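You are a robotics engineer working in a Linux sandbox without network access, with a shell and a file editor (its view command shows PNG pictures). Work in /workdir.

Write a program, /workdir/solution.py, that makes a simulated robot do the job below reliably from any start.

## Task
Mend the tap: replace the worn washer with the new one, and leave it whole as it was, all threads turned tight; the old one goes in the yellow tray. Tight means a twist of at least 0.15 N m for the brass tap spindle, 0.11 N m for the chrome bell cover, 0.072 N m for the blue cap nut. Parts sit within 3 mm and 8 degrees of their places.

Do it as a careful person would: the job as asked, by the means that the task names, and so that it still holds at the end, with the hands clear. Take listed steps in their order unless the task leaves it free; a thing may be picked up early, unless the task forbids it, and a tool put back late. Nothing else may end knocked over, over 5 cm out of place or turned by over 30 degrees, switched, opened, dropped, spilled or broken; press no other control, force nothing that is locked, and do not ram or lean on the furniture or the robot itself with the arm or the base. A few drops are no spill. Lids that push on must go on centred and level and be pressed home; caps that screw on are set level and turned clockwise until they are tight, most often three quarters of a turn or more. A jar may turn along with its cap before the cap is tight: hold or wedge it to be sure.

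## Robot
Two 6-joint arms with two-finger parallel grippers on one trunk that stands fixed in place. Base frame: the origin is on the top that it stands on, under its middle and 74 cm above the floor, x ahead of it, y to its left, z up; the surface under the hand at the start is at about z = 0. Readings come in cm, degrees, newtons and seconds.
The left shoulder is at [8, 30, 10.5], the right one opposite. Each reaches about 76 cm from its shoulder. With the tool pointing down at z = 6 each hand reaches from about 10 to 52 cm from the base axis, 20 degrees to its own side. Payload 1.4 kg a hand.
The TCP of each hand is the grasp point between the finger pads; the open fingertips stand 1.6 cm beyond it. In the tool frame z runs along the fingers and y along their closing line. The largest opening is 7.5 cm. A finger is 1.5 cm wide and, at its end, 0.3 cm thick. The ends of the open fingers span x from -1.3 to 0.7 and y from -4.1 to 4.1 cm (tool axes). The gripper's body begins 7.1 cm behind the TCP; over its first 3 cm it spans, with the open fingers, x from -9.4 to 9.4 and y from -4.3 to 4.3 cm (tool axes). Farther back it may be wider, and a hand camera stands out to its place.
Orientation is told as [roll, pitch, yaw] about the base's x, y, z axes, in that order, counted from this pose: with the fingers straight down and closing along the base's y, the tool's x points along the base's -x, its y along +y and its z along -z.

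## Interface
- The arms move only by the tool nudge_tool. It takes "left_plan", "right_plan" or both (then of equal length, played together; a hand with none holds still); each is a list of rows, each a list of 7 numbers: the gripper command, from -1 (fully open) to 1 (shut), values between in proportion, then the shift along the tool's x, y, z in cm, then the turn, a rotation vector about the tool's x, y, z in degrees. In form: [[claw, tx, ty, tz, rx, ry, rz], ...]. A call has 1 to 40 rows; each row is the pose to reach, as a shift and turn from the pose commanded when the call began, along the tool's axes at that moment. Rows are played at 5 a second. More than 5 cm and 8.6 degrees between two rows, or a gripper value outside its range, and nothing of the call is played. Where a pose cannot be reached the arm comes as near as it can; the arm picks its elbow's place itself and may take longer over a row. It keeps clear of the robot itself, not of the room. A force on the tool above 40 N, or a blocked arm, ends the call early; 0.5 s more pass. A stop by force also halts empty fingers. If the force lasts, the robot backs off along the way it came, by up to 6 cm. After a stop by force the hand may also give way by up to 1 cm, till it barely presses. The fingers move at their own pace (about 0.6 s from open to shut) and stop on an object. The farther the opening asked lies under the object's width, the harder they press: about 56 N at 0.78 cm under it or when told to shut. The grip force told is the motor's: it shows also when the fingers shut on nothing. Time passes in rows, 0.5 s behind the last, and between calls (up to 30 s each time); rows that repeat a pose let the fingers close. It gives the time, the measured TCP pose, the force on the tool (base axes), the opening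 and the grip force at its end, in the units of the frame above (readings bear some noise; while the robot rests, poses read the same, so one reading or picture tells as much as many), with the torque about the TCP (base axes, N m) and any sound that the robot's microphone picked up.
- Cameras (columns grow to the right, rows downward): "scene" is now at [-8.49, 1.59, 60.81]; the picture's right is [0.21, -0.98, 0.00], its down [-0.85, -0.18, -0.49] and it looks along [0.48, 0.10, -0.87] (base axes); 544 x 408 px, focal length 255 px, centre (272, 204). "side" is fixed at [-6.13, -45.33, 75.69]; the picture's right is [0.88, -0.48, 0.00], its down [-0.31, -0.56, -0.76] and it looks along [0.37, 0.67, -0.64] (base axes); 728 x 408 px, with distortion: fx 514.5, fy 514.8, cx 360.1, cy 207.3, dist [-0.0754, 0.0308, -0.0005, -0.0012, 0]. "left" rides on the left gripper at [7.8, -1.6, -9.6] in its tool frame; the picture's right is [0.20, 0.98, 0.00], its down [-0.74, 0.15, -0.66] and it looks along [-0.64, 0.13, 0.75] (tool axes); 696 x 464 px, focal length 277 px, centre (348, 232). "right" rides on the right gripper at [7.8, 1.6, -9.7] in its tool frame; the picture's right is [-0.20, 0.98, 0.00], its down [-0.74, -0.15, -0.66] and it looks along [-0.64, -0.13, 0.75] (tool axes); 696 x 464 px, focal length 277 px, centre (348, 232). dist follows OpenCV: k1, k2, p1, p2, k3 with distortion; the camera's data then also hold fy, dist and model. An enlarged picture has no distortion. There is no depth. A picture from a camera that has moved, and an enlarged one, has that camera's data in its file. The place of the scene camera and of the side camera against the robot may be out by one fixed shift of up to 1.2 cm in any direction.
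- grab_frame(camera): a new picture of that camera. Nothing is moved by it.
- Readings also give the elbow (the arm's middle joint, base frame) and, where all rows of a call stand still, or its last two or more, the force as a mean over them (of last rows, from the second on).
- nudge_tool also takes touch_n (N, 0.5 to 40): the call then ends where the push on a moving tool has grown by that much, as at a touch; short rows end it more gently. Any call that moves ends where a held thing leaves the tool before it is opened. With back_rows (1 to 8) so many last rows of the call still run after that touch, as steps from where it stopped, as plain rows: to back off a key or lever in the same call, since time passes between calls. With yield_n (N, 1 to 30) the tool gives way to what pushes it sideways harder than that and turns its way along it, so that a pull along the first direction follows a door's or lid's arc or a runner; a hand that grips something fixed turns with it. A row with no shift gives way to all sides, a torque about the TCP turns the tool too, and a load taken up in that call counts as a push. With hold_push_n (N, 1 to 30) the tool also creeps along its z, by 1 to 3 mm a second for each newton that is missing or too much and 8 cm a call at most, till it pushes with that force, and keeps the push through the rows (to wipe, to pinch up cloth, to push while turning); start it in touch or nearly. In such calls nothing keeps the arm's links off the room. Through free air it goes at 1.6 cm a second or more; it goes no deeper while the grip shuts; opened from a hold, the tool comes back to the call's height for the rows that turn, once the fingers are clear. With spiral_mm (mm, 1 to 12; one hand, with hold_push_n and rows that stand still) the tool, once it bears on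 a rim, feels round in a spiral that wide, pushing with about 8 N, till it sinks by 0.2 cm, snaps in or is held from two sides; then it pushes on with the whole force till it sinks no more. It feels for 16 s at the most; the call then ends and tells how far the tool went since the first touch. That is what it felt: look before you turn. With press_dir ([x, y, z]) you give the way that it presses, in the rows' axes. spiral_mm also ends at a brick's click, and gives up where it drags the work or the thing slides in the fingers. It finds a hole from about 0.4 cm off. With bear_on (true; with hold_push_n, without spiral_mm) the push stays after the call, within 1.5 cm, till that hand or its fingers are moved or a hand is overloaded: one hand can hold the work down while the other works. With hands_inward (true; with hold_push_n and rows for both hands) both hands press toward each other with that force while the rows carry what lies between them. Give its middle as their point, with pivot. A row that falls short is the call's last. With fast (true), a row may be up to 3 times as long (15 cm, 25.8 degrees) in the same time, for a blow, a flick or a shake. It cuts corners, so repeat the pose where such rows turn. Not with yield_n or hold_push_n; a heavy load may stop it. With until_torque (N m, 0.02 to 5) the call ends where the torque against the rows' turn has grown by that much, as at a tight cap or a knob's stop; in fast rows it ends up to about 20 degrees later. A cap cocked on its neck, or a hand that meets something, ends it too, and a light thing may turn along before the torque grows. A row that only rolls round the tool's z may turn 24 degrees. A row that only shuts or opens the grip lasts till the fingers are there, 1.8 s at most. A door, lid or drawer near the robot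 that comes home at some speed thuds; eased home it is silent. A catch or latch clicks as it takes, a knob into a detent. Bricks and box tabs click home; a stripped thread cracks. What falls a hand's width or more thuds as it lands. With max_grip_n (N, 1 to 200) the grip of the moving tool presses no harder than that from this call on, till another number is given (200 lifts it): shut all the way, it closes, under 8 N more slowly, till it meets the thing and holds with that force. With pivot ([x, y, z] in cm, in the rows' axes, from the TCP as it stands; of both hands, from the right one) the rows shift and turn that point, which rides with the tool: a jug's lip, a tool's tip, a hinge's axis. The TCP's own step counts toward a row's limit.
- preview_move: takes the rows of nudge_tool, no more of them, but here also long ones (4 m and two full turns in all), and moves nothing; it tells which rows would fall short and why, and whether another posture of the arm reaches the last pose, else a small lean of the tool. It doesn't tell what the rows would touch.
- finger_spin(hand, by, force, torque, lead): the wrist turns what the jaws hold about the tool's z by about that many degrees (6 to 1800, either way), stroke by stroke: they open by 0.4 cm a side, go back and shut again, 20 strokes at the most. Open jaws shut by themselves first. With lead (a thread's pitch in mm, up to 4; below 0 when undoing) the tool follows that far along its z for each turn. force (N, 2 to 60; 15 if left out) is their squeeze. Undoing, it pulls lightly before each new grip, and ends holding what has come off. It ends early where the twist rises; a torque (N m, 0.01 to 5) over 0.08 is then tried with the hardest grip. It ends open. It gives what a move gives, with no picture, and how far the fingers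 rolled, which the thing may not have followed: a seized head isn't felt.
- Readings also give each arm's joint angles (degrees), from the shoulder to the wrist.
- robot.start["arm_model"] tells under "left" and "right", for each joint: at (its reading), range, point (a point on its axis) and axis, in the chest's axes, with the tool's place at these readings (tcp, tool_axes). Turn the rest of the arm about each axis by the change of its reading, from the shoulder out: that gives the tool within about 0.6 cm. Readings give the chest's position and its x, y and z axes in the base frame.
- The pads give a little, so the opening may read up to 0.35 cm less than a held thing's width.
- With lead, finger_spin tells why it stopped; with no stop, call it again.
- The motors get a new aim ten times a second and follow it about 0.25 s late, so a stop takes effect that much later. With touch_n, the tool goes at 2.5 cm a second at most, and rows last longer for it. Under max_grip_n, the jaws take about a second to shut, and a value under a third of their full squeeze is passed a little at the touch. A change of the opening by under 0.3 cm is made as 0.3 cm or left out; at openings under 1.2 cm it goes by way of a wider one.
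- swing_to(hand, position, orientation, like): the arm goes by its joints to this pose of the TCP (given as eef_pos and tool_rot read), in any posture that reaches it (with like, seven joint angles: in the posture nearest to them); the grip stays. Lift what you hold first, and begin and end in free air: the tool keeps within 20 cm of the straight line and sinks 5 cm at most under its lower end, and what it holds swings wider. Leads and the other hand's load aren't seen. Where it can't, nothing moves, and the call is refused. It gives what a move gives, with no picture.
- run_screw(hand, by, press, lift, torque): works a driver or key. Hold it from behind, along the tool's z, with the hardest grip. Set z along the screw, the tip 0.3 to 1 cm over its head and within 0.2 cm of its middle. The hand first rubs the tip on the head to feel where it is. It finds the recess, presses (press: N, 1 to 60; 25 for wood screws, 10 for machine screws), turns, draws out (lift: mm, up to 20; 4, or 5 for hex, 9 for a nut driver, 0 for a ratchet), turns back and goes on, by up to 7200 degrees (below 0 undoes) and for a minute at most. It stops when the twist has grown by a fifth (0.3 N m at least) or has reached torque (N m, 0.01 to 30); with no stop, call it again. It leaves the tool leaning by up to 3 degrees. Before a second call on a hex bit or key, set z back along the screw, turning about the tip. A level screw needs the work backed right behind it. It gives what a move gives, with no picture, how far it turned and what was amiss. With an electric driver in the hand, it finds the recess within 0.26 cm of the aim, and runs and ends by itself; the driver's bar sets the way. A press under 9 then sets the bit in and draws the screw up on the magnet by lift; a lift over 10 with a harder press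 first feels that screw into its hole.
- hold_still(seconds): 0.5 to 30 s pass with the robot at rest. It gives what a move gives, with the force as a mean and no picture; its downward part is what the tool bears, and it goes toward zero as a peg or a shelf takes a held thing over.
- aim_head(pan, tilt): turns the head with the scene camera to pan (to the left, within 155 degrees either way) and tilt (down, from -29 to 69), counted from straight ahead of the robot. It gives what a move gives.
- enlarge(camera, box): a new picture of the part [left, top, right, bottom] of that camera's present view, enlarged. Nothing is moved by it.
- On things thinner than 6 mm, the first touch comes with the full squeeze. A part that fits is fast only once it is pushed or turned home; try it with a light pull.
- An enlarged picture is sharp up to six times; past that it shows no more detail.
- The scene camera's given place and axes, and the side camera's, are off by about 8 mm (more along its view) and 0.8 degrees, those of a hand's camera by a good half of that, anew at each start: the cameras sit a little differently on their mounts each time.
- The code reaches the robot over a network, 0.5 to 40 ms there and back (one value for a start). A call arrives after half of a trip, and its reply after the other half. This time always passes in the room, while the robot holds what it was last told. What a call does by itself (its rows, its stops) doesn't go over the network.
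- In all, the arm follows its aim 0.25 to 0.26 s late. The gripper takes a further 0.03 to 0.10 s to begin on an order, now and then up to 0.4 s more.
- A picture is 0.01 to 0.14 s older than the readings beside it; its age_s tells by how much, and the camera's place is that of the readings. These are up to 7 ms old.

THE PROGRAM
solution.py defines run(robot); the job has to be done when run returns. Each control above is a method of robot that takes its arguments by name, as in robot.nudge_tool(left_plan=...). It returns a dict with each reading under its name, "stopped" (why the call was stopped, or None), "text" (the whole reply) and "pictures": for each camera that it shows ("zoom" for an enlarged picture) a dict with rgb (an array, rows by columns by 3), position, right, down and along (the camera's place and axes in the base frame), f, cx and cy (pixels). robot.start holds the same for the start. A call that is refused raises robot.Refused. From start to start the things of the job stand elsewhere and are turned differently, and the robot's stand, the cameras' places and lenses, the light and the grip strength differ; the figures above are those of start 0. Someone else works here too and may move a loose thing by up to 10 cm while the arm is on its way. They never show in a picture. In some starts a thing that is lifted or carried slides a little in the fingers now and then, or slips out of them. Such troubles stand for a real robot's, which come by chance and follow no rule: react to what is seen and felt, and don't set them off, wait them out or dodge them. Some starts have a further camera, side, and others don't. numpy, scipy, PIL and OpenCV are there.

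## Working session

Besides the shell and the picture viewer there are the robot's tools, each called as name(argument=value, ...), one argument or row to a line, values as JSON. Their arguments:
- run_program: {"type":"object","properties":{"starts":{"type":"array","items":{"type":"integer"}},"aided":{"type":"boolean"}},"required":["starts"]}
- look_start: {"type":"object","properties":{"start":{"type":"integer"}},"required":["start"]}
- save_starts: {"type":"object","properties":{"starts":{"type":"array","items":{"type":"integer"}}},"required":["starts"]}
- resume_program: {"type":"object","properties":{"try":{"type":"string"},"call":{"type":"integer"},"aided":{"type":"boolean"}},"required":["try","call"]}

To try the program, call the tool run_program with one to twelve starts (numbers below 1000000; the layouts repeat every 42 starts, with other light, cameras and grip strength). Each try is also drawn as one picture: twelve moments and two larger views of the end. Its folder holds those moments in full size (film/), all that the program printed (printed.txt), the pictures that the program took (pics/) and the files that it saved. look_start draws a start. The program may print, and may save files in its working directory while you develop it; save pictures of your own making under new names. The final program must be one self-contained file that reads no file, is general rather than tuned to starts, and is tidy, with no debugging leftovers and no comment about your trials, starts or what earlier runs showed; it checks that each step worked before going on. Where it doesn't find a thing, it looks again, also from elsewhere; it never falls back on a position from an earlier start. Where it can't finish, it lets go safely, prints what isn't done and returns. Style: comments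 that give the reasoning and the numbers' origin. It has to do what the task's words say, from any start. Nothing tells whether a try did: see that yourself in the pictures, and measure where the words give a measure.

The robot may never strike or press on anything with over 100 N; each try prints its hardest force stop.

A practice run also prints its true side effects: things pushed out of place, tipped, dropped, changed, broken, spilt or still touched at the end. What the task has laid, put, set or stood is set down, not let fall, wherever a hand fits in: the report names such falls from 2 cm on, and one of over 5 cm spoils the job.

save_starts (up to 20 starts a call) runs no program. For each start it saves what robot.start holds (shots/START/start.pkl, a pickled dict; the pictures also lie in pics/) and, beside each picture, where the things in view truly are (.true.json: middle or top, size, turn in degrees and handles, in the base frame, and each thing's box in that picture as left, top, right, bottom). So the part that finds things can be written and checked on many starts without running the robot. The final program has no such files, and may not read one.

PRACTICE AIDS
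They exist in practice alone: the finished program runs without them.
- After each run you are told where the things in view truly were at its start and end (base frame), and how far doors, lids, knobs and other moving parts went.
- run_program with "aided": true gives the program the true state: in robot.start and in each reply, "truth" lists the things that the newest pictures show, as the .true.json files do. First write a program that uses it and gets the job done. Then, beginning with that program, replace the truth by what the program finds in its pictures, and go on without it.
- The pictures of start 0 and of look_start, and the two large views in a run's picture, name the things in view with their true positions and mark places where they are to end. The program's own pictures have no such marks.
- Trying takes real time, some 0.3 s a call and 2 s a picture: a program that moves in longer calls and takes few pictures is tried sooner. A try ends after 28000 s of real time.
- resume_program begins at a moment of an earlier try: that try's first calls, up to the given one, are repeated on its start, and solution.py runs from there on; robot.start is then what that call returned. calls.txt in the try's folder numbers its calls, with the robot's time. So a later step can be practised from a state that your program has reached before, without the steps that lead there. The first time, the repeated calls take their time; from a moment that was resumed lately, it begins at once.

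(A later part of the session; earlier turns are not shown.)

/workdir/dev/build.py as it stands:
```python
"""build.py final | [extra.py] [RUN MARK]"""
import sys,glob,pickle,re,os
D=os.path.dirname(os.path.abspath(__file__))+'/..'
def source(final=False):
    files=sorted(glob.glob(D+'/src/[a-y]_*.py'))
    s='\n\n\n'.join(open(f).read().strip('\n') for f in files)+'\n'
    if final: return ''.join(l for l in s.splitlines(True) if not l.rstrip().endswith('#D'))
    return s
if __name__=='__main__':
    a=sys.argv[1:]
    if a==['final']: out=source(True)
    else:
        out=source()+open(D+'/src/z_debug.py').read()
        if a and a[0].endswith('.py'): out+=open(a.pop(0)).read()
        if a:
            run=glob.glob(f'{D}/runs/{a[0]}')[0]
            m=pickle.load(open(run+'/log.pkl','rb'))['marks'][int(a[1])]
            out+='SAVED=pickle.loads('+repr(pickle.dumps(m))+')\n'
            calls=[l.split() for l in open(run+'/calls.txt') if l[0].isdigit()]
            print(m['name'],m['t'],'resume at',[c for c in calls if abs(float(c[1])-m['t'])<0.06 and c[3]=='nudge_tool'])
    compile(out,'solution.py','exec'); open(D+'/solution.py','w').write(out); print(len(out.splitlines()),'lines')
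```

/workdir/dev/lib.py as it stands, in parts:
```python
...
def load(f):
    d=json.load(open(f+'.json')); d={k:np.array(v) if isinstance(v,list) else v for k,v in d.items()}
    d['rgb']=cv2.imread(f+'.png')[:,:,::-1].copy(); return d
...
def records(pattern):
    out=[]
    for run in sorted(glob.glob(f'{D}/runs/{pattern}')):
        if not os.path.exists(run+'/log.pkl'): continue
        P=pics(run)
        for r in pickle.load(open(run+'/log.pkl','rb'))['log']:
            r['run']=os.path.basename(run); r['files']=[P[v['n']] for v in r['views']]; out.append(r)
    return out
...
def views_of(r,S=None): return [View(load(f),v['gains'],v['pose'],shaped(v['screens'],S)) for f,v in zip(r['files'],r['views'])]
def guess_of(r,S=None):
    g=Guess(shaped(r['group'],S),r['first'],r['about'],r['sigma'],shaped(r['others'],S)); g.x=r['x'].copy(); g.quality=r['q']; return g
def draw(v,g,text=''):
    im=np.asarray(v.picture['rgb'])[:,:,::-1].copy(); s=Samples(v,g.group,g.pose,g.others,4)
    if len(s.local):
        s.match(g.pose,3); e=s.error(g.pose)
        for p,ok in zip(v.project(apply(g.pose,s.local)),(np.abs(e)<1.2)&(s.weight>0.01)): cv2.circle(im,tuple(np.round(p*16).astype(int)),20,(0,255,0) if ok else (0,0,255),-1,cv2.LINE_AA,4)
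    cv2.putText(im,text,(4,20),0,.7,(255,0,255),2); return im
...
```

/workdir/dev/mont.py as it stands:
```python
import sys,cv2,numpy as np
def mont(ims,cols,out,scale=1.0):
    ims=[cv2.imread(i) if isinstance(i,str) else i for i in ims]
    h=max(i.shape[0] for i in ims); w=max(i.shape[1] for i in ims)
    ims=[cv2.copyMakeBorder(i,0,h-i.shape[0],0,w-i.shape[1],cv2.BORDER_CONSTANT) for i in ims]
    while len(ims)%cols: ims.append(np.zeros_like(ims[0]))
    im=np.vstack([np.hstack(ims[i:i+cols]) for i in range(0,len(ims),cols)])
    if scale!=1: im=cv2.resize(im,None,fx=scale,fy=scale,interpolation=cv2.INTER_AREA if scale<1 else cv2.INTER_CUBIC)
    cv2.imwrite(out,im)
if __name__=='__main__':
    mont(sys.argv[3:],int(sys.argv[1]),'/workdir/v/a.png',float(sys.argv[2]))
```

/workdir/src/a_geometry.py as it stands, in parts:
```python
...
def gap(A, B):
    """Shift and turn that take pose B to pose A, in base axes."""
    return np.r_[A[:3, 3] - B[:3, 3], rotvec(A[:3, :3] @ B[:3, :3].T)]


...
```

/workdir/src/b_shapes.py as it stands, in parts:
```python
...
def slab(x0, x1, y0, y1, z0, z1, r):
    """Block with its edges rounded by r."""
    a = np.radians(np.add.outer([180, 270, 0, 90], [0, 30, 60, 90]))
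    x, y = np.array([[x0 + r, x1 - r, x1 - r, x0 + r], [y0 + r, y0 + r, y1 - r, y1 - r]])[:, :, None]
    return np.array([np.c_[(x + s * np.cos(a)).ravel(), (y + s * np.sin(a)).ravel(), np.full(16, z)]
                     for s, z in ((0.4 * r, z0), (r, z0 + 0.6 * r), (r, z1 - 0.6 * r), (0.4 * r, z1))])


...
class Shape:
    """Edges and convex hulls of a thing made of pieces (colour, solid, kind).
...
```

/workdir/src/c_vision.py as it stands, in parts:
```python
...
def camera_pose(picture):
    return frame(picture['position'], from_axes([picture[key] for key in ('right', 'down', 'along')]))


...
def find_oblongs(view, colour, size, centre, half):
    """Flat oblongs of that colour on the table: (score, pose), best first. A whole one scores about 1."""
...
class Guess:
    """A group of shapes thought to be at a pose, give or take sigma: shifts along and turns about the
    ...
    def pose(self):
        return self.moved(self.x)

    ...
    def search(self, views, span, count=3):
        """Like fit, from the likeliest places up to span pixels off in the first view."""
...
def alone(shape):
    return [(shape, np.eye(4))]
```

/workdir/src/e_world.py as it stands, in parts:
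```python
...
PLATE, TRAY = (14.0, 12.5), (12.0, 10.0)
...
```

```bash
cd /workdir; awk '$1>545' runs/029_start17/out.txt | cut -c1-200 | head -40;  awk '$1>645 && $1<685' runs/029_start11/out.txt | cut -c1-200; awk '$1>400 && $1<430' runs/029_start9/out.txt | cut -c1-200; grep -h " lag " runs/029*/out.txt | awk '{gsub(/[\[\]]/,""); printf "%s ", $5}'
```

```text
 547.5 loose bell cover q 0.79 [ 0.07  0.12 -0.05  0.01  0.04 -0.  ]
 554.4 closed bell cover 4.28
 555.5 held bell cover q 0.89 [-0.15 -0.01  0.17 -0.14 -0.11 -0.  ]
 555.5    CHECK bell cover err [-0.02 -0.14  0.04] true [19.36  0.44  4.4 ] tilt 0.77 1 yaw 61.06 58.0
 555.5 STOP stopped in row 5 (left hand): the held thing left the tool; the commanded pose is now the measured one
 557.6 MARK 9 mishap stopped in row 5 (left hand): the held thing left the tool; the commanded pose is now the measured one
 560.5 suspects bell cover scene [(array([49.76,  3.6 ]), 26.1), (array([51.16,  9.4 ]), 24.5), (array([44.96, -1.8 ]), 19.7)]
 560.5 find bell cover q 0.16 [ 0.57 -0.48  0.02 -0.    0.01 -0.09]
 560.5 find bell cover q 0.25 [0.29 0.68 0.01 0.02 0.   0.94]
 560.5 find bell cover q 0.34 [ 0.74 -0.13  0.02 -0.    0.01 -0.19]
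 560.5 suspects bell cover left [(array([51.36,  9.8 ]), 27.9), (array([49.56,  3.  ]), 24.9), (array([56.56,  8.4 ]), 23.5)]
 560.5 find bell cover q 0.24 [-0.18  1.04 -0.02 -0.03  0.03  0.71]
 560.5 find bell cover q 0.12 [ 1.08 -1.69  0.07  0.    0.03 -1.88]
 560.5 find bell cover q 0.14 [ 1.24 -0.52  0.05 -0.07  0.03 -1.11]
 564.8 suspects bell cover scene [(array([50.76,  9.6 ]), 30.1), (array([49.76,  5.2 ]), 27.7), (array([57.56,  9.8 ]), 22.1)]
 564.8 find bell cover q 0.26 [-0.2   0.45 -0.01  0.    0.   -0.36]
 564.8 find bell cover q 0.16 [-0.15  0.4  -0.    0.   -0.   -0.21]
 564.8 find bell cover q 0.3 [-0.53  1.41 -0.02  0.01  0.01  0.02]
 564.8 suspects bell cover left [(array([49.36,  4.6 ]), 30.3), (array([46.36,  2.  ]), 29.5), (array([50.56, 15.  ]), 28.3)]
 564.8 find bell cover q 0.08 [ 0.92 -2.2   0.16  0.03  0.02  0.58]
 564.8 find bell cover q 0.21 [-1.04 -0.52 -0.01  0.01 -0.03  0.05]
 564.8 find bell cover q 0.2 [ 1.68 -1.57  0.12  0.01  0.01  0.21]
 568.9 suspects bell cover scene [(array([41.16,  3.  ]), 35.7), (array([44.76, -2.4 ]), 14.9), (array([51.36, -6.  ]), 14.1)]
 568.9 find bell cover q 0.12 [-0.16  1.39 -0.01  0.01 -0.    0.38]
 568.9 find bell cover q 0.12 [ 0.09  0.2   0.   -0.    0.   -0.03]
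 568.9 find bell cover q 0.08 [ 0.18  0.64  0.   -0.   -0.    0.2 ]
 568.9 suspects bell cover left [(array([49.96,  4.8 ]), 30.5), (array([55.76,  8.4 ]), 21.6), (array([38.96, -5.4 ]), 20.5)]
 568.9 find bell cover q 0.19 [ 1.09  1.31  0.05 -0.02  0.01 -0.26]
 568.9 find bell cover q 0.19 [-2.16  1.75 -0.13 -0.   -0.    0.03]
 568.9 find bell cover q 0.03 [ 0.13  0.23 -0.   -0.    0.   -0.1 ]
 572.0 suspects bell cover scene [(array([50.96,  9.6 ]), 30.5), (array([50.96, 13.8 ]), 28.8), (array([57.16,  9.6 ]), 22.1)]
 572.0 find bell cover q 0.26 [ 0.02  1.03  0.01 -0.01  0.01 -0.18]
 572.0 find bell cover q 0.22 [-0.33 -0.18 -0.01  0.   -0.   -0.05]
 572.0 find bell cover q 0.17 [ 0.22 -0.73  0.01  0.01  0.   -0.19]
 572.0 suspects bell cover left [(array([50.56,  9.2 ]), 31.5), (array([49.76,  3.8 ]), 30.0), (array([50.16, 19.6 ]), 21.6)]
 572.0 find bell cover q 0.29 [ 0.32  1.57 -0.01  0.02 -0.01  0.23]
 572.0 find bell cover q 0.13 [ 1.17 -2.28  0.15  0.01  0.03  0.38]
 572.0 find bell cover q 0.17 [ 0.94  1.18  0.07 -0.05 -0.    0.27]
 576.0 suspects bell cover scene [(array([50.76,  9.6 ]), 30.1), (array([49.76,  5.2 ]), 27.7), (array([57.56,  9.8 ]), 22.2)]
 576.0 find bell cover q 0.26 [-0.2   0.45 -0.01  0.    0.   -0.34]
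 647.6 tap  q 0.78 [ 0.03 -0.02  0.02 -0.09 -0.08  0.08]
 647.6 on tap bell cover q 0.86 [-0.    0.01  0.02 -0.01  0.04  0.  ]
 647.6    CHECK bell cover err [-0.    0.   -0.05] true [0.  0.  8.6] tilt 0.12 0 yaw 87.31 90.0
 647.6 MARK 9 fit the handle 
 650.5 loose handle q 0.87 [ 0.06  0.02 -0.02 -0.04  0.02 -0.01]
 657.3 closed handle 2.43
 657.3 STOP stopped in row 3 (left hand): the held thing left the tool; the commanded pose is now the measured one
 659.5 MARK 10 mishap stopped in row 3 (left hand): the held thing left the tool; the commanded pose is now the measured one
 662.6 suspects handle scene [(array([28.8 ,  7.93]), 31.5), (array([ 6.4 , 20.53]), 8.3), (array([51.4 ,  3.53]), 8.1)]
 662.6 find handle q 0.6 [0.46 0.21 0.01 0.   0.   1.89]
 665.5 loose handle q 0.47 [ 0.05  0.1  -0.05  0.02  0.03  1.52]
 672.5 closed handle 2.43
 673.6 held handle q 0.81 [ 0.15  0.    0.08 -0.01 -0.33  0.4 ]
 673.6    CHECK handle err [-0.38 -0.07  0.09] true [ -2.02 -13.45   3.3 ] tilt 0.31 0 yaw 50.29 -40.0
 676.4 tap  q 0.86 [ 0.03  0.11 -0.03 -0.04 -0.04  0.12]
 676.4 held handle q 0.87 [-0.03 -0.    0.03 -0.32 -0.29 -0.3 ]
 676.4 square [(np.float64(0.2), 42), (np.float64(0.05), 72), (np.float64(0.25), 101)]
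 676.4 square  q 0.25 [ 0.01  0.02  0.    0.    0.   -0.51]
 681.4 tap  q 0.83 [-0.02  0.07  0.03 -0.   -0.09  0.14]
 681.4 held handle q 0.84 [-0.01 -0.01  0.02 -0.15 -0.08 -0.19]
 681.4 align handle 14.35 [ 0.08 -0.06]
 400.8 closed worn washer 0.59
 402.8 held worn washer q 0.86 [ 0.15  0.02  0.01  0.41 -0.16  0.  ]
 402.8    CHECK worn washer err [ 0.27 -0.01  0.06] true [-0.12  0.19  9.2 ] tilt 0.42 1 yaw -0.04 1.0
 405.3 tray [(np.float32(0.84481007), array([ 0. , -0.8,  0. ])), (np.float32(0.09293478), array([-13.6,   8.8,   0. ]))]
 407.3 held worn washer q 0.79 [ 0.21  0.03 -0.15  0.03  1.04  0.  ]
 408.4 lag [ 0.15  0.2  -0.06  0.09 -0.43  0.16]
 410.6 set worn washer [0.12 0.22 0.47] 0.47 [-0.06  0.02  0.62 -0.09 -0.05 -0.  ]
 413.8 loose worn washer q 0.06 [-0.12  0.13 -0.01 -0.   -0.    0.  ]
 413.8 MARK 6 mishap the worn washer is not where it was
 417.2 suspects worn washer scene [(array([41.54, -6.9 ]), 31.7), (array([ 15.74, -34.5 ]), 13.8), (array([  9.54, -21.1 ]), 12.3)]
 417.2 find worn washer q 0.15 [ 0.28 -0.05  0.01  0.    0.   -0.99]
 417.2 find worn washer q 0.12 [ 0.23  0.18 -0.   -0.01  0.    0.21]
 417.2 find worn washer q 0.25 [ 0.24  0.34 -0.01 -0.01  0.01 -1.56]
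 417.2 suspects worn washer left [(array([ 53.74, -10.1 ]), 6.9), (array([53.74, -3.1 ]), 5.3), (array([ 59.94, -10.7 ]), 3.9)]
 417.2 find worn washer q 0.11 [ 0.79 -0.6   0.05  0.01 -0.   -1.88]
 417.2 find worn washer q 0.11 [0.78 0.56 0.05 0.04 0.01 0.43]
 417.2 find worn washer q 0.3 [ 1.15  0.35  0.07  0.07 -0.01 -1.11]
 421.8 suspects worn washer scene [(array([ 15.74, -34.5 ]), 13.8), (array([53.34, -9.1 ]), 11.8), (array([  8.94, -27.3 ]), 11.5)]
 421.8 find worn washer q 0.12 [ 0.23  0.18 -0.   -0.01  0.    0.19]
 421.8 find worn washer q 0.18 [ 0.35 -0.52  0.02 -0.01  0.01 -0.4 ]
 421.8 find worn washer q 0.25 [ 0.83 -0.01  0.01  0.   -0.    0.1 ]
 421.8 suspects worn washer left [(array([18.34, -7.3 ]), 8.7), (array([ 62.94, -11.3 ]), 5.0), (array([27.34,  7.7 ]), 4.3)]
 421.8 find worn washer q 0.2 [-0.3  -0.16  0.01 -0.   -0.01  0.07]
 421.8 find worn washer q 0.11 [-1.24 -1.25 -0.   -0.01  0.    0.01]
 421.8 find worn washer q 0.0 [ 0.    0.01 -0.   -0.    0.   -0.  ]
 425.7 suspects worn washer scene [(array([34.34, -6.5 ]), 21.8), (array([29.54,  1.5 ]), 19.7), (array([32.14,  5.5 ]), 14.6)]
 425.7 find worn washer q 0.18 [ 0.5  -0.51  0.02 -0.    0.   -0.58]
 425.7 find worn washer q 0.24 [-0.63 -0.85 -0.01 -0.    0.    0.84]
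 425.7 find worn washer q 0.4 [ 0.05 -0.3   0.   -0.   -0.   -0.08]
 425.7 suspects worn washer left [(array([  7.54, -27.3 ]), 11.6), (array([ 4.34, -0.9 ]), 9.6), (array([  9.54, -20.7 ]), 7.7)]
 425.7 find worn washer q 0.28 [ 1.79  0.12  0.01 -0.01  0.02 -0.21]
 425.7 find worn washer q 0.17 [ 1.19 -0.4   0.01 -0.   -0.01  0.1 ]
 425.7 find worn washer q 0.16 [ 0.19 -0.34  0.01  0.03  0.02 -0.4 ]
 428.9 suspects worn washer scene [(array([ 15.74, -34.5 ]), 13.9), (array([  8.94, -27.3 ]), 11.8), (array([38.34,  3.3 ]), 11.6)]
 428.9 find worn washer q 0.12 [ 0.24  0.18 -0.   -0.01  0.    0.23]
 428.9 find worn washer q 0.2 [ 0.56  0.26  0.   -0.    0.    0.13]
 428.9 find worn washer q 0.18 [-0.42  0.13 -0.01  0.   -0.    0.3 ]
 428.9 suspects worn washer left [(array([  7.74, -26.7 ]), 12.3), (array([18.54, -7.7 ]), 4.8), (array([  8.14, -19.3 ]), 4.7)]
 428.9 find worn washer q 0.16 [ 1.62 -0.33  0.02 -0.    0.02 -0.09]
 428.9 find worn washer q 0.38 [-0.73 -1.06  0.03  0.   -0.01  0.3 ]
 428.9 find worn washer q 0.12 [ 0.6  -1.17  0.06  0.01 -0.01 -1.04]
0.24 0.26 0.06 -0.54 0.32 0.07 0.1 0. -0.57 -0.12 -0.02 -0.04 0.15 -0.53 0.29 0.1 -0.12 0.14 0.01 0.29 -0.31 -0.16 -0.28 -0.14 -0.06 0.24 0.06 0.19 -0.03 0.56 0.19 0.3 0.01 0.2 -0.32 0.46 0.37 0.19 0.26 -0.06 
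```

```bash
cd /workdir; python3 dev/lib.py 4 0.52 "029_start13:on tap:spindle:500:600" "029_start11:on tap:spindle:500:600" "029_start34:on tap:spindle:500:600" "029_start9:on tap:spindle:500:600" 029_start13:square::600:700 029_start11:square 029_start34:square 029_start9:square 029_start9:loose:worn:413:414:0 029_start9:loose:worn:413:414:1 029_start11:loose:handle:665:666 029_start27:held:cap:702
```

```text
12
```

View /workdir/v/a.png

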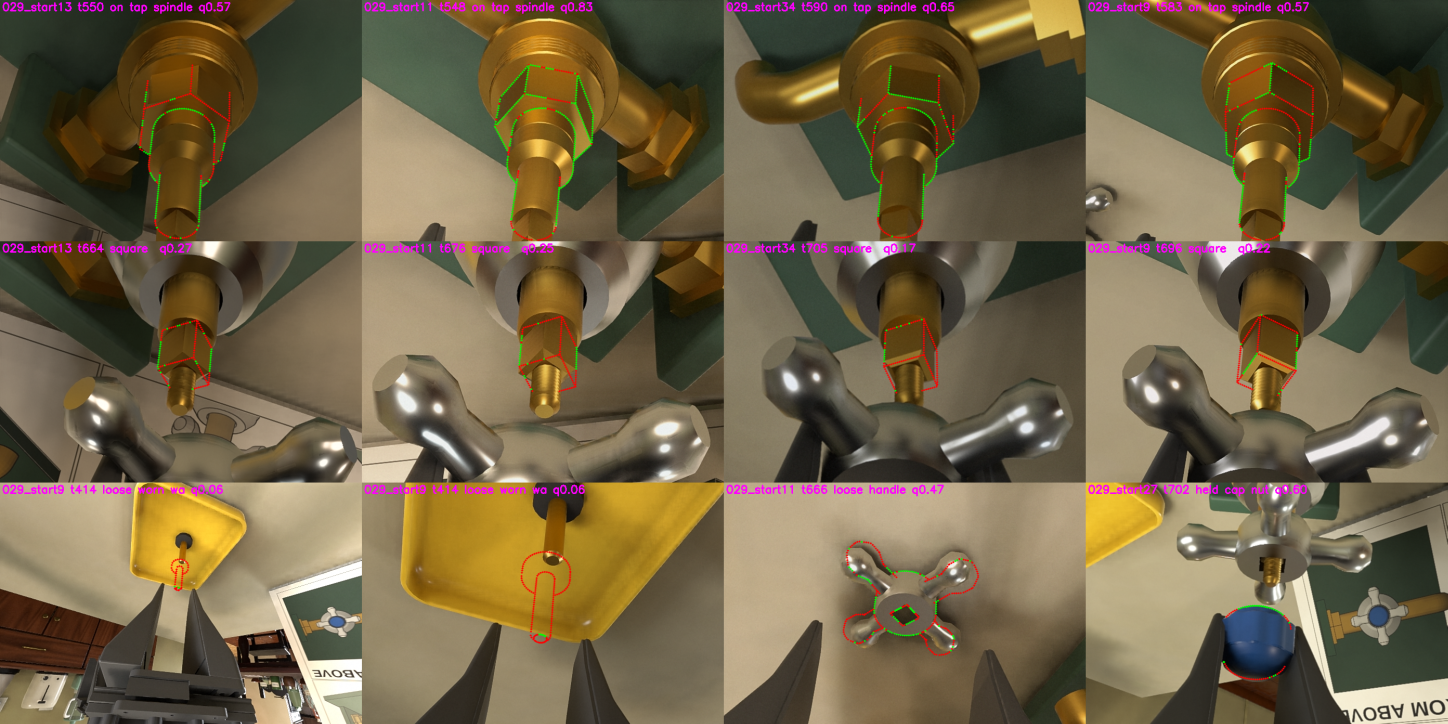

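```bash
cd /workdir; cat > /tmp/t4.py <<'EOF'
import sys; sys.path.insert(0,'/workdir/dev')
from lib import *
for r in records('029_start9'):
    if 400<r['t']<415 and r['tag'] in('held','loose'):
        p=load(r['files'][0]); told=camera_pose(p)
        print(r['t'],r['tag'],r['files'][0][-12:],gap(r['views'][0]['pose'],told), told[:3,3], p.get('age_s'), guess_of(r).first[:3,3], guess_of(r).pose[:3,3])
EOF
python3 /tmp/t4.py; awk '$2>404 && $2<418' runs/029_start9/calls.txt; python3 - <<'EOF'
import pickle
s=pickle.load(open('/workdir/shots/9/start.pkl','rb')); m=s['arm_model']['left']; print({k:v for k,v in m.items()})
EOF
```

```text
402.8 held ics/300_left [-0.09 -0.84 -0.41 -3.9   0.46  3.02] [13.72 15.09 18.75] 0.045 [20.15  5.42  7.69] [20.26  5.3   7.7 ]
407.3 held ics/305_left [-0.02 -0.89 -0.24 -3.98  0.38  2.96] [26.93 -5.3  12.42] 0.039 [ 34.08 -15.08   1.84] [ 34.19 -15.21   1.69]
413.8 loose ics/313_left [-0.02 -0.88 -0.27 -3.89  0.27  3.06] [26.79 -5.09 13.71] 0.026 [ 34.14 -15.1    0.87] [ 34.02 -14.97   0.86]
264 405.3 s nudge_tool
265 405.3 s grab_frame
266 407.3 s nudge_tool
267 407.3 s grab_frame
268 407.4 s enlarge
269 408.4 s nudge_tool
270 409.5 s nudge_tool
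271 410.6 s nudge_tool
272 411.6 s nudge_tool
273 412.7 s nudge_tool
274 413.8 s nudge_tool
275 413.8 s grab_frame
276 413.9 s enlarge
277 415.1 s nudge_tool
278 417.2 s nudge_tool
279 417.2 s grab_frame
280 417.2 s enlarge
281 417.5 s enlarge
282 417.6 s enlarge
283 417.7 s enlarge
284 417.8 s grab_frame
285 417.9 s enlarge
{'at': [0.42, 25.03, 0.01, 75.2, 80.82, 89.79, 0.41], 'range': [[-148.0, 173.0], [-88.0, 118.0], [0.0, 0.0], [2.0, 175.0], [-88.0, 88.0], [2.0, 178.0], [-118.0, 118.0]], 'point': [[6.0, 30.0, -4.09], [8.0, 29.98, 0.0], [8.0, 29.98, 0.0], [19.17, 29.9, 23.92], [44.35, 29.72, 25.48], [48.16, 29.69, 18.01], [44.15, 29.71, 14.55]], 'axis': [[0.0, 0.0, -1.0], [0.0073, 1.0, 0.0], [0.0, 0.0, 0.0], [0.0073, 1.0, 0.0], [0.0073, 1.0, 0.0], [0.9998, -0.0073, -0.0182], [0.0183, 0.0036, 0.9998]], 'slides': [False, False, False, False, False, False, False], 'tcp': [39.51, 29.66, 1.53], 'tool_axes': [[-0.9998, 0.0002, 0.0183], [0.0001, 1.0, -0.0036], [-0.0183, -0.0036, -0.9998]]}
```

```bash
cd /workdir; python3 dev/lib.py 3 0.7 029_start9:held:worn:407:408:0 029_start9:loose:worn:413:414:0 029_start29:loose:worn:300:600:0 ; grep -E "find worn washer q 0.[5-9]|CHECK worn|set worn" runs/029_start9/out.txt
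```

```text
3
 402.8    CHECK worn washer err [ 0.27 -0.01  0.06] true [-0.12  0.19  9.2 ] tilt 0.42 1 yaw -0.04 1.0
 410.6 set worn washer [0.12 0.22 0.47] 0.47 [-0.06  0.02  0.62 -0.09 -0.05 -0.  ]
 432.9 find worn washer q 0.57 [ 0.3  -0.88  0.05 -0.08  0.13 -0.41]
```

View /workdir/v/a.png

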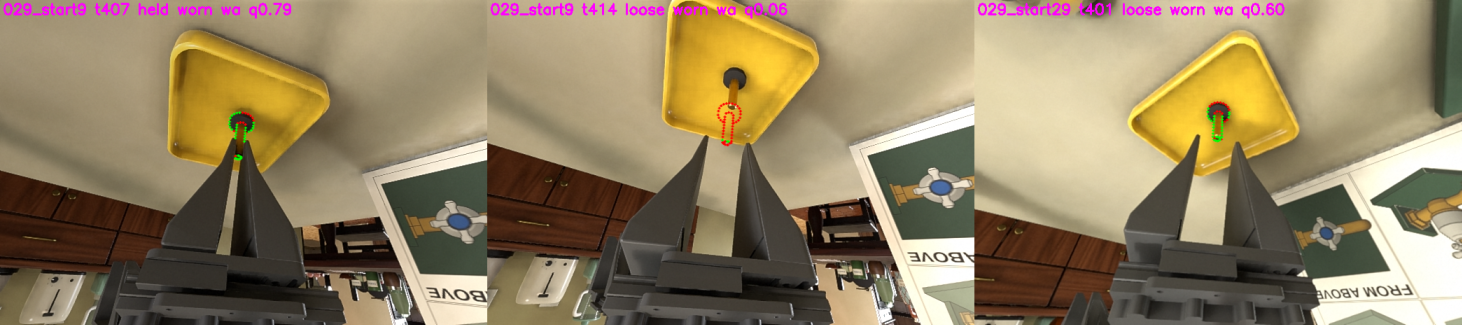

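```bash
cd /workdir; cat > /tmp/t4.py <<'EOF'
import sys; sys.path.insert(0,'/workdir/dev')
from lib import *
T=Shape(('brass',slab(-6,6,-5,5,0,1.8,0.8),'round'))
ims=[]
for r in records('029_start9'):
    if 405<r['t']<415 and r['tag'] in('held','loose'):
        v=views_of(r)[0]; print(v.pose[:3,3], v.pose[:3,2], v.pose[:3,0])
        s,tr=find_oblongs(v,'yellow',TRAY,np.array([34,-15,0.]),16)[0]
        g=Guess(alone(T),tr,tr,[2,2,2,.3,.3,5]).search([v],30); print('tray',s,tr[:3,3],g.quality,g.pose[:3,3])
        ims.append(draw(v,g))
        g0=guess_of(r); g=Guess(g0.group,g0.first,g0.about,[2,2,2,1,1,.01]).search([v],70,4); print('washer',g.quality,g.pose[:3,3],g0.first[:3,3])
        ims.append(draw(v,g))
mont(ims,4,D+'/v/a.png',0.55)
EOF
python3 /tmp/t4.py
```

```text
[26.91 -6.19 12.18] [ 0.56 -0.65 -0.5 ] [ 0.73  0.68 -0.07]
tray 0.7876324 [ 34.8 -16.6   0. ] 0.7832167832167832 [ 34.11 -15.95   1.09]
washer 0.7777777777777778 [ 34.67 -15.81   1.02] [ 34.08 -15.08   1.84]
[26.77 -5.97 13.44] [ 0.55 -0.63 -0.54] [ 0.73  0.68 -0.06]
tray 0.684851 [ 32.4 -13.4   0. ] 0.5867768595041323 [ 32.82 -13.83  -1.07]
washer 0.8269230769230769 [ 33.09 -13.58  -1.22] [ 34.14 -15.1    0.87]
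```

View /workdir/v/a.png

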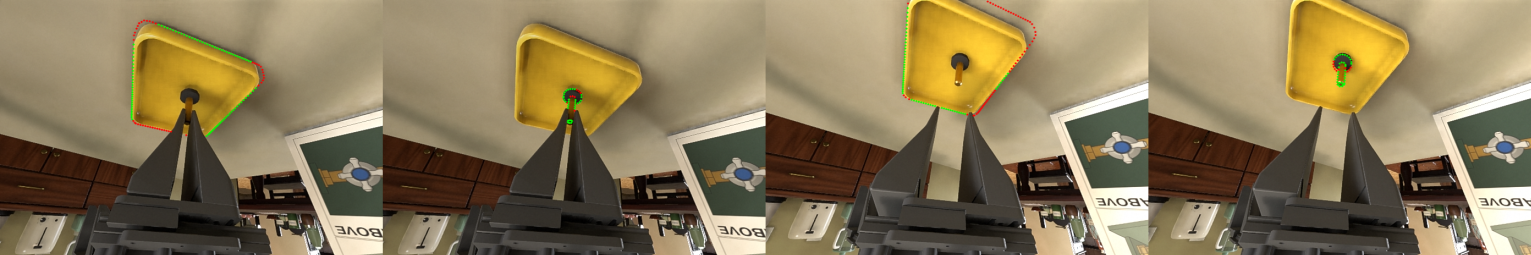

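```bash
cd /workdir; wc -l src/*.py dev/*.py; cat src/a_geometry.py src/b_shapes.py
```

```text
   112 src/a_geometry.py
   150 src/b_shapes.py
   256 src/c_vision.py
   175 src/d_arm.py
   312 src/e_world.py
   430 src/f_job.py
    94 src/z_debug.py
    63 dev/arm0.py
    25 dev/b2.py
    28 dev/b3.py
    29 dev/b4.py
    17 dev/b5.py
    28 dev/base.py
    21 dev/build.py
    43 dev/bundle.py
    26 dev/c1.py
    36 dev/calib.py
    77 dev/dbg.py
    22 dev/e1.py
    23 dev/e2.py
    28 dev/e3.py
    55 dev/e4.py
    33 dev/e5.py
    61 dev/e6.py
    25 dev/e7.py
     8 dev/ed.py
    10 dev/k1.py
     7 dev/k2.py
    49 dev/lib.py
    12 dev/mk.py
    61 dev/model0.py
    11 dev/mont.py
    23 dev/ov.py
    67 dev/p0.py
   235 dev/p1.py
   148 dev/p3.py
   337 dev/p4.py
    28 dev/r1.py
    30 dev/r2.py
    24 dev/r3.py
    32 dev/r4.py
    21 dev/r5.py
    22 dev/r6.py
    29 dev/r7.py
    37 dev/r8.py
    16 dev/reach.py
    10 dev/rect.py
    31 dev/show.py
     8 dev/sum.py
    27 dev/t1.py
    14 dev/t2.py
    10 dev/t3.py
   224 dev/vis.py
    13 dev/wb.py
    28 dev/x1.py
  3741 total
"""Mends the tap with the left arm: cap nut, handle, bell and spindle come off and wait on the
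table, the worn washer goes into the yellow tray, and all is put together again round the new one.

The readings are degrees out, and the parts fit within a millimetre or two. So the arm is first
calibrated against the tap, and every fine move is steered by a picture of the hand camera that shows
both the part and the place where it goes. Units: cm, degrees, N and N m. Poses are 4 x 4 matrices.
"""
from dataclasses import dataclass

import cv2
import numpy as np
from scipy.optimize import least_squares
from scipy.spatial import cKDTree


class Mishap(Exception):
    """A step went wrong; it may be tried again."""


class TapMoved(Mishap):
    """The tap has to be found anew."""


class GiveUp(Exception):
    """The job cannot be finished."""


# ---------------------------------------------------------------------------------------- geometry

Z = np.array([0.0, 0.0, 1.0])
DOWN = np.diag([-1.0, 1.0, -1.0])  # the tool's axes at roll = pitch = yaw = 0


def unit(v):
    return v / np.maximum(np.linalg.norm(v, axis=-1, keepdims=True), 1e-12)


def wrap(angle, period=360.0):
    return (angle + period / 2) % period - period / 2


def ramp(x, zero, one):
    return np.clip((x - zero) / (one - zero), 0, 1)


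def rot(v):
    return cv2.Rodrigues(np.radians(np.asarray(v, float)))[0]


def rotvec(R):
    v = 0.5 * np.array([R[2, 1] - R[1, 2], R[0, 2] - R[2, 0], R[1, 0] - R[0, 1]])
    return unit(v) * np.degrees(np.arctan2(np.linalg.norm(v), 0.5 * (np.trace(R) - 1)))


def from_axes(axes):
    """The rotation nearest to three axes, which come rounded."""
    u, _, vt = np.linalg.svd(np.array(axes, float).T)
    return u @ vt


def heading(yaw):
    return rot(yaw * Z)[:, 0]


def frame(p=(0, 0, 0), R=np.eye(3)):
    T = np.eye(4)
    T[:3, :3], T[:3, 3] = R, p
    return T


def upright(p=(0, 0, 0), yaw=0.0):
    return frame(p, rot(yaw * Z))


def inverse(T):
    return frame(-T[:3, :3].T @ T[:3, 3], T[:3, :3].T)


def apply(T, points):
    return np.asarray(points, float) @ T[:3, :3].T + T[:3, 3]


def raised(T, by):
    return frame(by * Z) @ T


def turned(T, centre, by):
    """T turned about the plumb line through centre."""
    return upright(centre, by) @ frame(-centre) @ T


def gap(A, B):
    """Shift and turn that take pose B to pose A, in base axes."""
    return np.r_[A[:3, 3] - B[:3, 3], rotvec(A[:3, :3] @ B[:3, :3].T)]


def plus(T, d):
    return frame(T[:3, 3] + d[:3], rot(d[3:]) @ T[:3, :3])


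def yaw_of(T):
    return np.degrees(np.arctan2(-T[0, 1], T[1, 1]))


def tilt_of(T):
    return np.degrees(np.arccos(np.clip(T[2, 2], -1, 1)))


def grid(xs, ys, zs):
    return np.stack(np.meshgrid(xs, ys, zs), axis=-1)


# ------------------------------------------------------------------------------------------ shapes
# A solid is a stack of rings of corners: an array of rings x corners x 3.

def lathe(*profile, sides=40, turn=0.0):
    a = np.radians(turn + np.arange(sides) * 360.0 / sides)
    return np.array([np.c_[r * np.cos(a), r * np.sin(a), np.full(sides, z)] for r, z in profile])


def loft(*rings):
    """Stack of rectangles, each (x0, x1, y0, y1, z)."""
    return np.array([[[x0, y0, z], [x1, y0, z], [x1, y1, z], [x0, y1, z]] for x0, x1, y0, y1, z in rings], float)


def block(x0, x1, y0, y1, z0, z1):
    return loft((x0, x1, y0, y1, z0), (x0, x1, y0, y1, z1))


def slab(x0, x1, y0, y1, z0, z1, r):
    """Block with its edges rounded by r."""
    a = np.radians(np.add.outer([180, 270, 0, 90], [0, 30, 60, 90]))
    x, y = np.array([[x0 + r, x1 - r, x1 - r, x0 + r], [y0 + r, y0 + r, y1 - r, y1 - r]])[:, :, None]
    return np.array([np.c_[(x + s * np.cos(a)).ravel(), (y + s * np.sin(a)).ravel(), np.full(16, z)]
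                     for s, z in ((0.4 * r, z0), (r, z0 + 0.6 * r), (r, z1 - 0.6 * r), (0.4 * r, z1))])


def level(solid, yaw, z):
    """The solid with its axis laid level, pointing to yaw, at height z."""
    return apply(frame(z * Z, rot(yaw * Z) @ rot([0, 90, 0])), solid)


def spout(radius, z, straight, bend):
    ring = lathe((radius, 0), sides=24)[0] @ rot([90, 0, 0]).T
    curve = [apply(frame([0, -straight, z - bend], rot([a, 0, 0])), ring + bend * Z) for a in np.linspace(0, 80, 7)]
    return np.array([ring + [0, -1.5, z]] + curve)


def line(colour, r, z, **options):
    return colour, lathe((r, z - 0.001), (r, z + 0.001), **options), 'line'


class Shape:
    """Edges and convex hulls of a thing made of pieces (colour, solid, kind).

    Kinds: 'round' shows its outline only, 'sharp' its creases too; a 'line' is a rim drawn on another piece.
    """

    def __init__(self, *pieces):
        rows, self.hulls = [], []
        for colour, V, kind in pieces:
            after = np.roll(V, -1, axis=1)
            side = unit(np.cross(after[1:] - V[:-1], V[1:] - after[:-1]))
            middle = V.mean(1, keepdims=True)
            up = unit(np.cross(V - middle, after - middle).sum(1, keepdims=True)).repeat(V.shape[1], axis=1)
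            faces = np.concatenate([-up[:1], side, up[-1:]])
            tags = [COLOURS.index(colour), kind == 'line', kind != 'round']
            for edges in ((V, after, faces[:-1], faces[1:]), (V[:-1], V[1:], np.roll(side, 1, axis=1), side)):
                edges = np.concatenate(edges, axis=2).reshape(-1, 12)
                rows.append(np.c_[edges, np.tile(tags, (len(edges), 1))])
            for k in range(0 if kind == 'line' else len(V) - 1):
                normals, corners = np.vstack([side[k], -up[k, 0], up[k + 1, 0]]), V[k:k + 2].reshape(-1, 3)
                centre = corners.mean(0)
                self.hulls.append((normals, (corners @ normals.T).max(0), centre,
                                   np.linalg.norm(corners - centre, axis=1).max()))
        e = np.vstack(rows)
        self.a, self.b, self.n1, self.n2 = e[:, 0:3], e[:, 3:6], e[:, 6:9], e[:, 9:12]
        self.colour, self.line = e[:, 12].astype(int), e[:, 13] > 0
        self.crease = (e[:, 14] > 0) & ((self.n1 * self.n2).sum(1) < 0.85)
        self.height, self.size = self.a[:, 2].max(), np.ptp(self.a, axis=0).max()
        self.middle = self.height / 2 * Z
        wire = np.vstack([self.a + t * (self.b - self.a) for t in np.linspace(0, 1, 14)])
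        self.cloud = wire[np.unique(np.round(wire / 0.4), axis=0, return_index=True)[1]]

    def hides(self, eye, points):
        """Which points have this thing between them and the eye (all in its own frame)."""
        length = np.linalg.norm(eye - points, axis=1)
        ray = (eye - points) / length[:, None]
        hidden = np.zeros(len(points), bool)
        for normals, bounds, centre, radius in self.hulls:
            near = np.flatnonzero(~hidden & (np.linalg.norm(np.cross(centre - points, ray), axis=1) < radius))
            rate, room = ray[near] @ normals.T, bounds - 0.004 - points[near] @ normals.T
            t = room / np.where(np.abs(rate) < 1e-9, 1e-9, rate)
            enter = np.where(rate < 0, t, 0).max(1, initial=0)
            leave = np.minimum(np.where(rate >= 0, t, np.inf).min(1, initial=np.inf), length[near])
            hidden[near] = leave > np.maximum(enter, 0.04)  # a point on the surface doesn't hide itself
        return hidden

    def edges(self, eye, spacing):
        """Points on the outline and the facing creases, spacing radians apart as seen from the eye."""
        front1, front2 = ((n * (eye - self.a)).sum(1) > 0 for n in (self.n1, self.n2))
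        shown = np.flatnonzero((front1 != front2) | (front1 & front2 & self.crease))
        lengths = np.linalg.norm(unit(self.a[shown] - eye) - unit(self.b[shown] - eye), axis=1) / spacing
        ends = np.cumsum(lengths)
        marks = np.arange(0.5, lengths.sum())
        k = np.searchsorted(ends, marks)
        i, t = shown[k], 1 - (ends[k] - marks) / lengths[k]
        self.last = i, t  #D
        along = self.b[i] - self.a[i]
        outline = (front1 != front2)[i] & ~self.line[i]
        return self.a[i] + along * t[:, None], unit(along), self.n1[i] + self.n2[i], outline, self.colour[i]


COLOURS = ['green', 'brass', 'blue', 'red', 'dark', 'chrome']

# The things' sizes, measured by fitting these models to close-up pictures. Each stands on its origin,
# with z along its axis; the holder's origin is on the table under the tap's axis, the spout toward -y.
HOLDER = Shape(
    ('green', slab(-6.98, 6.98, -5.99, 6.47, 0.22, 1.35, 0.19), 'round'),
    ('green', slab(-2.98, 2.98, 5.31, 6.27, 0.5, 6.58, 0.19), 'round'),
    ('brass', lathe((1.16, 2.82), (1.62, 3.43), (1.95, 5.72)), 'round'),
    ('brass', lathe((2.15, 5.72), (2.15, 6.17), (2.10, 6.22)), 'round'),
    ('brass', lathe((1.77, 6.1), (1.77, 6.89), (1.69, 7.1)), 'round'),
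    line('brass', 1.69, 7.1), line('brass', 1.18, 7.1),
    ('brass', spout(0.82, 4.21, 4.15, 1.94), 'round'),
    ('brass', level(lathe((1.03, 1.5), (1.03, 4.87), sides=24), 90, 4.21), 'round'),
    ('brass', level(lathe((2.08, 4.87), (2.08, 5.31), sides=6), 90, 4.21), 'round'))
CAP = Shape(
    ('blue', lathe((0.77, 0), (0.77, 0.25)), 'round'),
    ('blue', lathe((1.01, 0.25), (1.01, 1.08), (0.93, 1.23), (0.86, 1.38), (0.65, 1.52), (0.5, 1.63), (0.1, 1.8)), 'round'))
HANDLE = Shape(
    ('chrome', lathe((1.05, 0), (1.14, 0.09), (1.14, 1.11), (1.05, 1.2)), 'round'),
    line('chrome', 0.54, 1.2, sides=4, turn=45),
    *[('chrome', level(lathe((0.43, 0.9), (0.38, 1.80), (0.55, 2.22), (0.55, 2.59), (0.31, 2.9), sides=16),
                       yaw, 0.6), 'round') for yaw in (0, 90, 180, 270)])
BELL = Shape(
    ('chrome', lathe((2.21, 0), (2.22, 2.34), (1.41, 4.30), (1.08, 4.7)), 'round'),
    line('chrome', 2.22, 2.34), line('chrome', 1.08, 4.7), line('chrome', 0.66, 4.7))
SPINDLE = Shape(
    ('brass', lathe((0.85, 0), (0.85, 0.64)), 'sharp'),
    ('brass', lathe((1.386, 0.64), (1.386, 2.08), sides=6, turn=30), 'sharp'),
    ('brass', lathe((0.89, 2.08), (0.89, 3.48), (0.56, 3.78), (0.56, 5.68)), 'round'),
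    ('brass', lathe((0.22, 6.71), (0.22, 7.52), (0.16, 7.6), sides=24), 'round'))
# The spindle's square is kept apart: the hexagon leaves three choices for its turn.
SQUARE = Shape(
    ('brass', block(-0.37, 0.37, -0.37, 0.37, 5.68, 6.71), 'sharp'))
# The washers' polished stems mirror what is round them, as chrome does.
STEM = ('chrome', lathe((0.35, 0.43), (0.35, 3.25), (0.23, 3.39), sides=24), 'round'), line('chrome', 0.23, 3.39)
NEW = Shape(('red', lathe((0.95, 0), (0.95, 0.43)), 'sharp'), *STEM)
WORN = Shape(('dark', lathe((0.94, 0), (0.94, 0.43)), 'round'), *STEM)

# A finger in tool axes, its pad at y = 0: (x0, x1, thickness, z) from the root to the tip.
FINGER = [(-4.6, 1.2, 3.6, -7.0), (-3.3, 0.75, 1.62, -3.6), (-2.85, 0.71, 1.11, -2.4), (-2.26, 0.64, 0.73, -1.2),
          (-1.73, 0.66, 0.51, 0.0), (-0.55, 0.68, 0.25, 1.3), (-0.33, 0.54, 0.17, 1.4)]
FINGERS = [Shape(('dark', loft(*[(x0, x1, min(0, side * t), max(0, side * t), z) for x0, x1, t, z in FINGER]), 'round'))
           for side in (1, -1)]
PALM = Shape(('dark', block(-4, 2.2, -5, 5, -9, -7), 'round'))
ROOTS = Shape(('dark', block(-6, 1.6, -9, 9, -7.5, -3.3), 'round'))  # masks all but the fingers' ends
LINK = Shape(('dark', lathe((4.2, -3.5), (4.2, 3.5), sides=8), 'round'))  # a stretch of the arm
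# The gripper's body and the camera on its bracket, with a little to spare, for keeping clear of things.
BODY = np.vstack([grid(np.linspace(-9.5, 2.5, 13), np.linspace(-6, 6, 13), [-7, -9.5, -12]).reshape(-1, 3),
                  grid(np.linspace(3, 9.5, 8), np.linspace(-3.5, 2.5, 7), [-7.5, -10]).reshape(-1, 3)])
```

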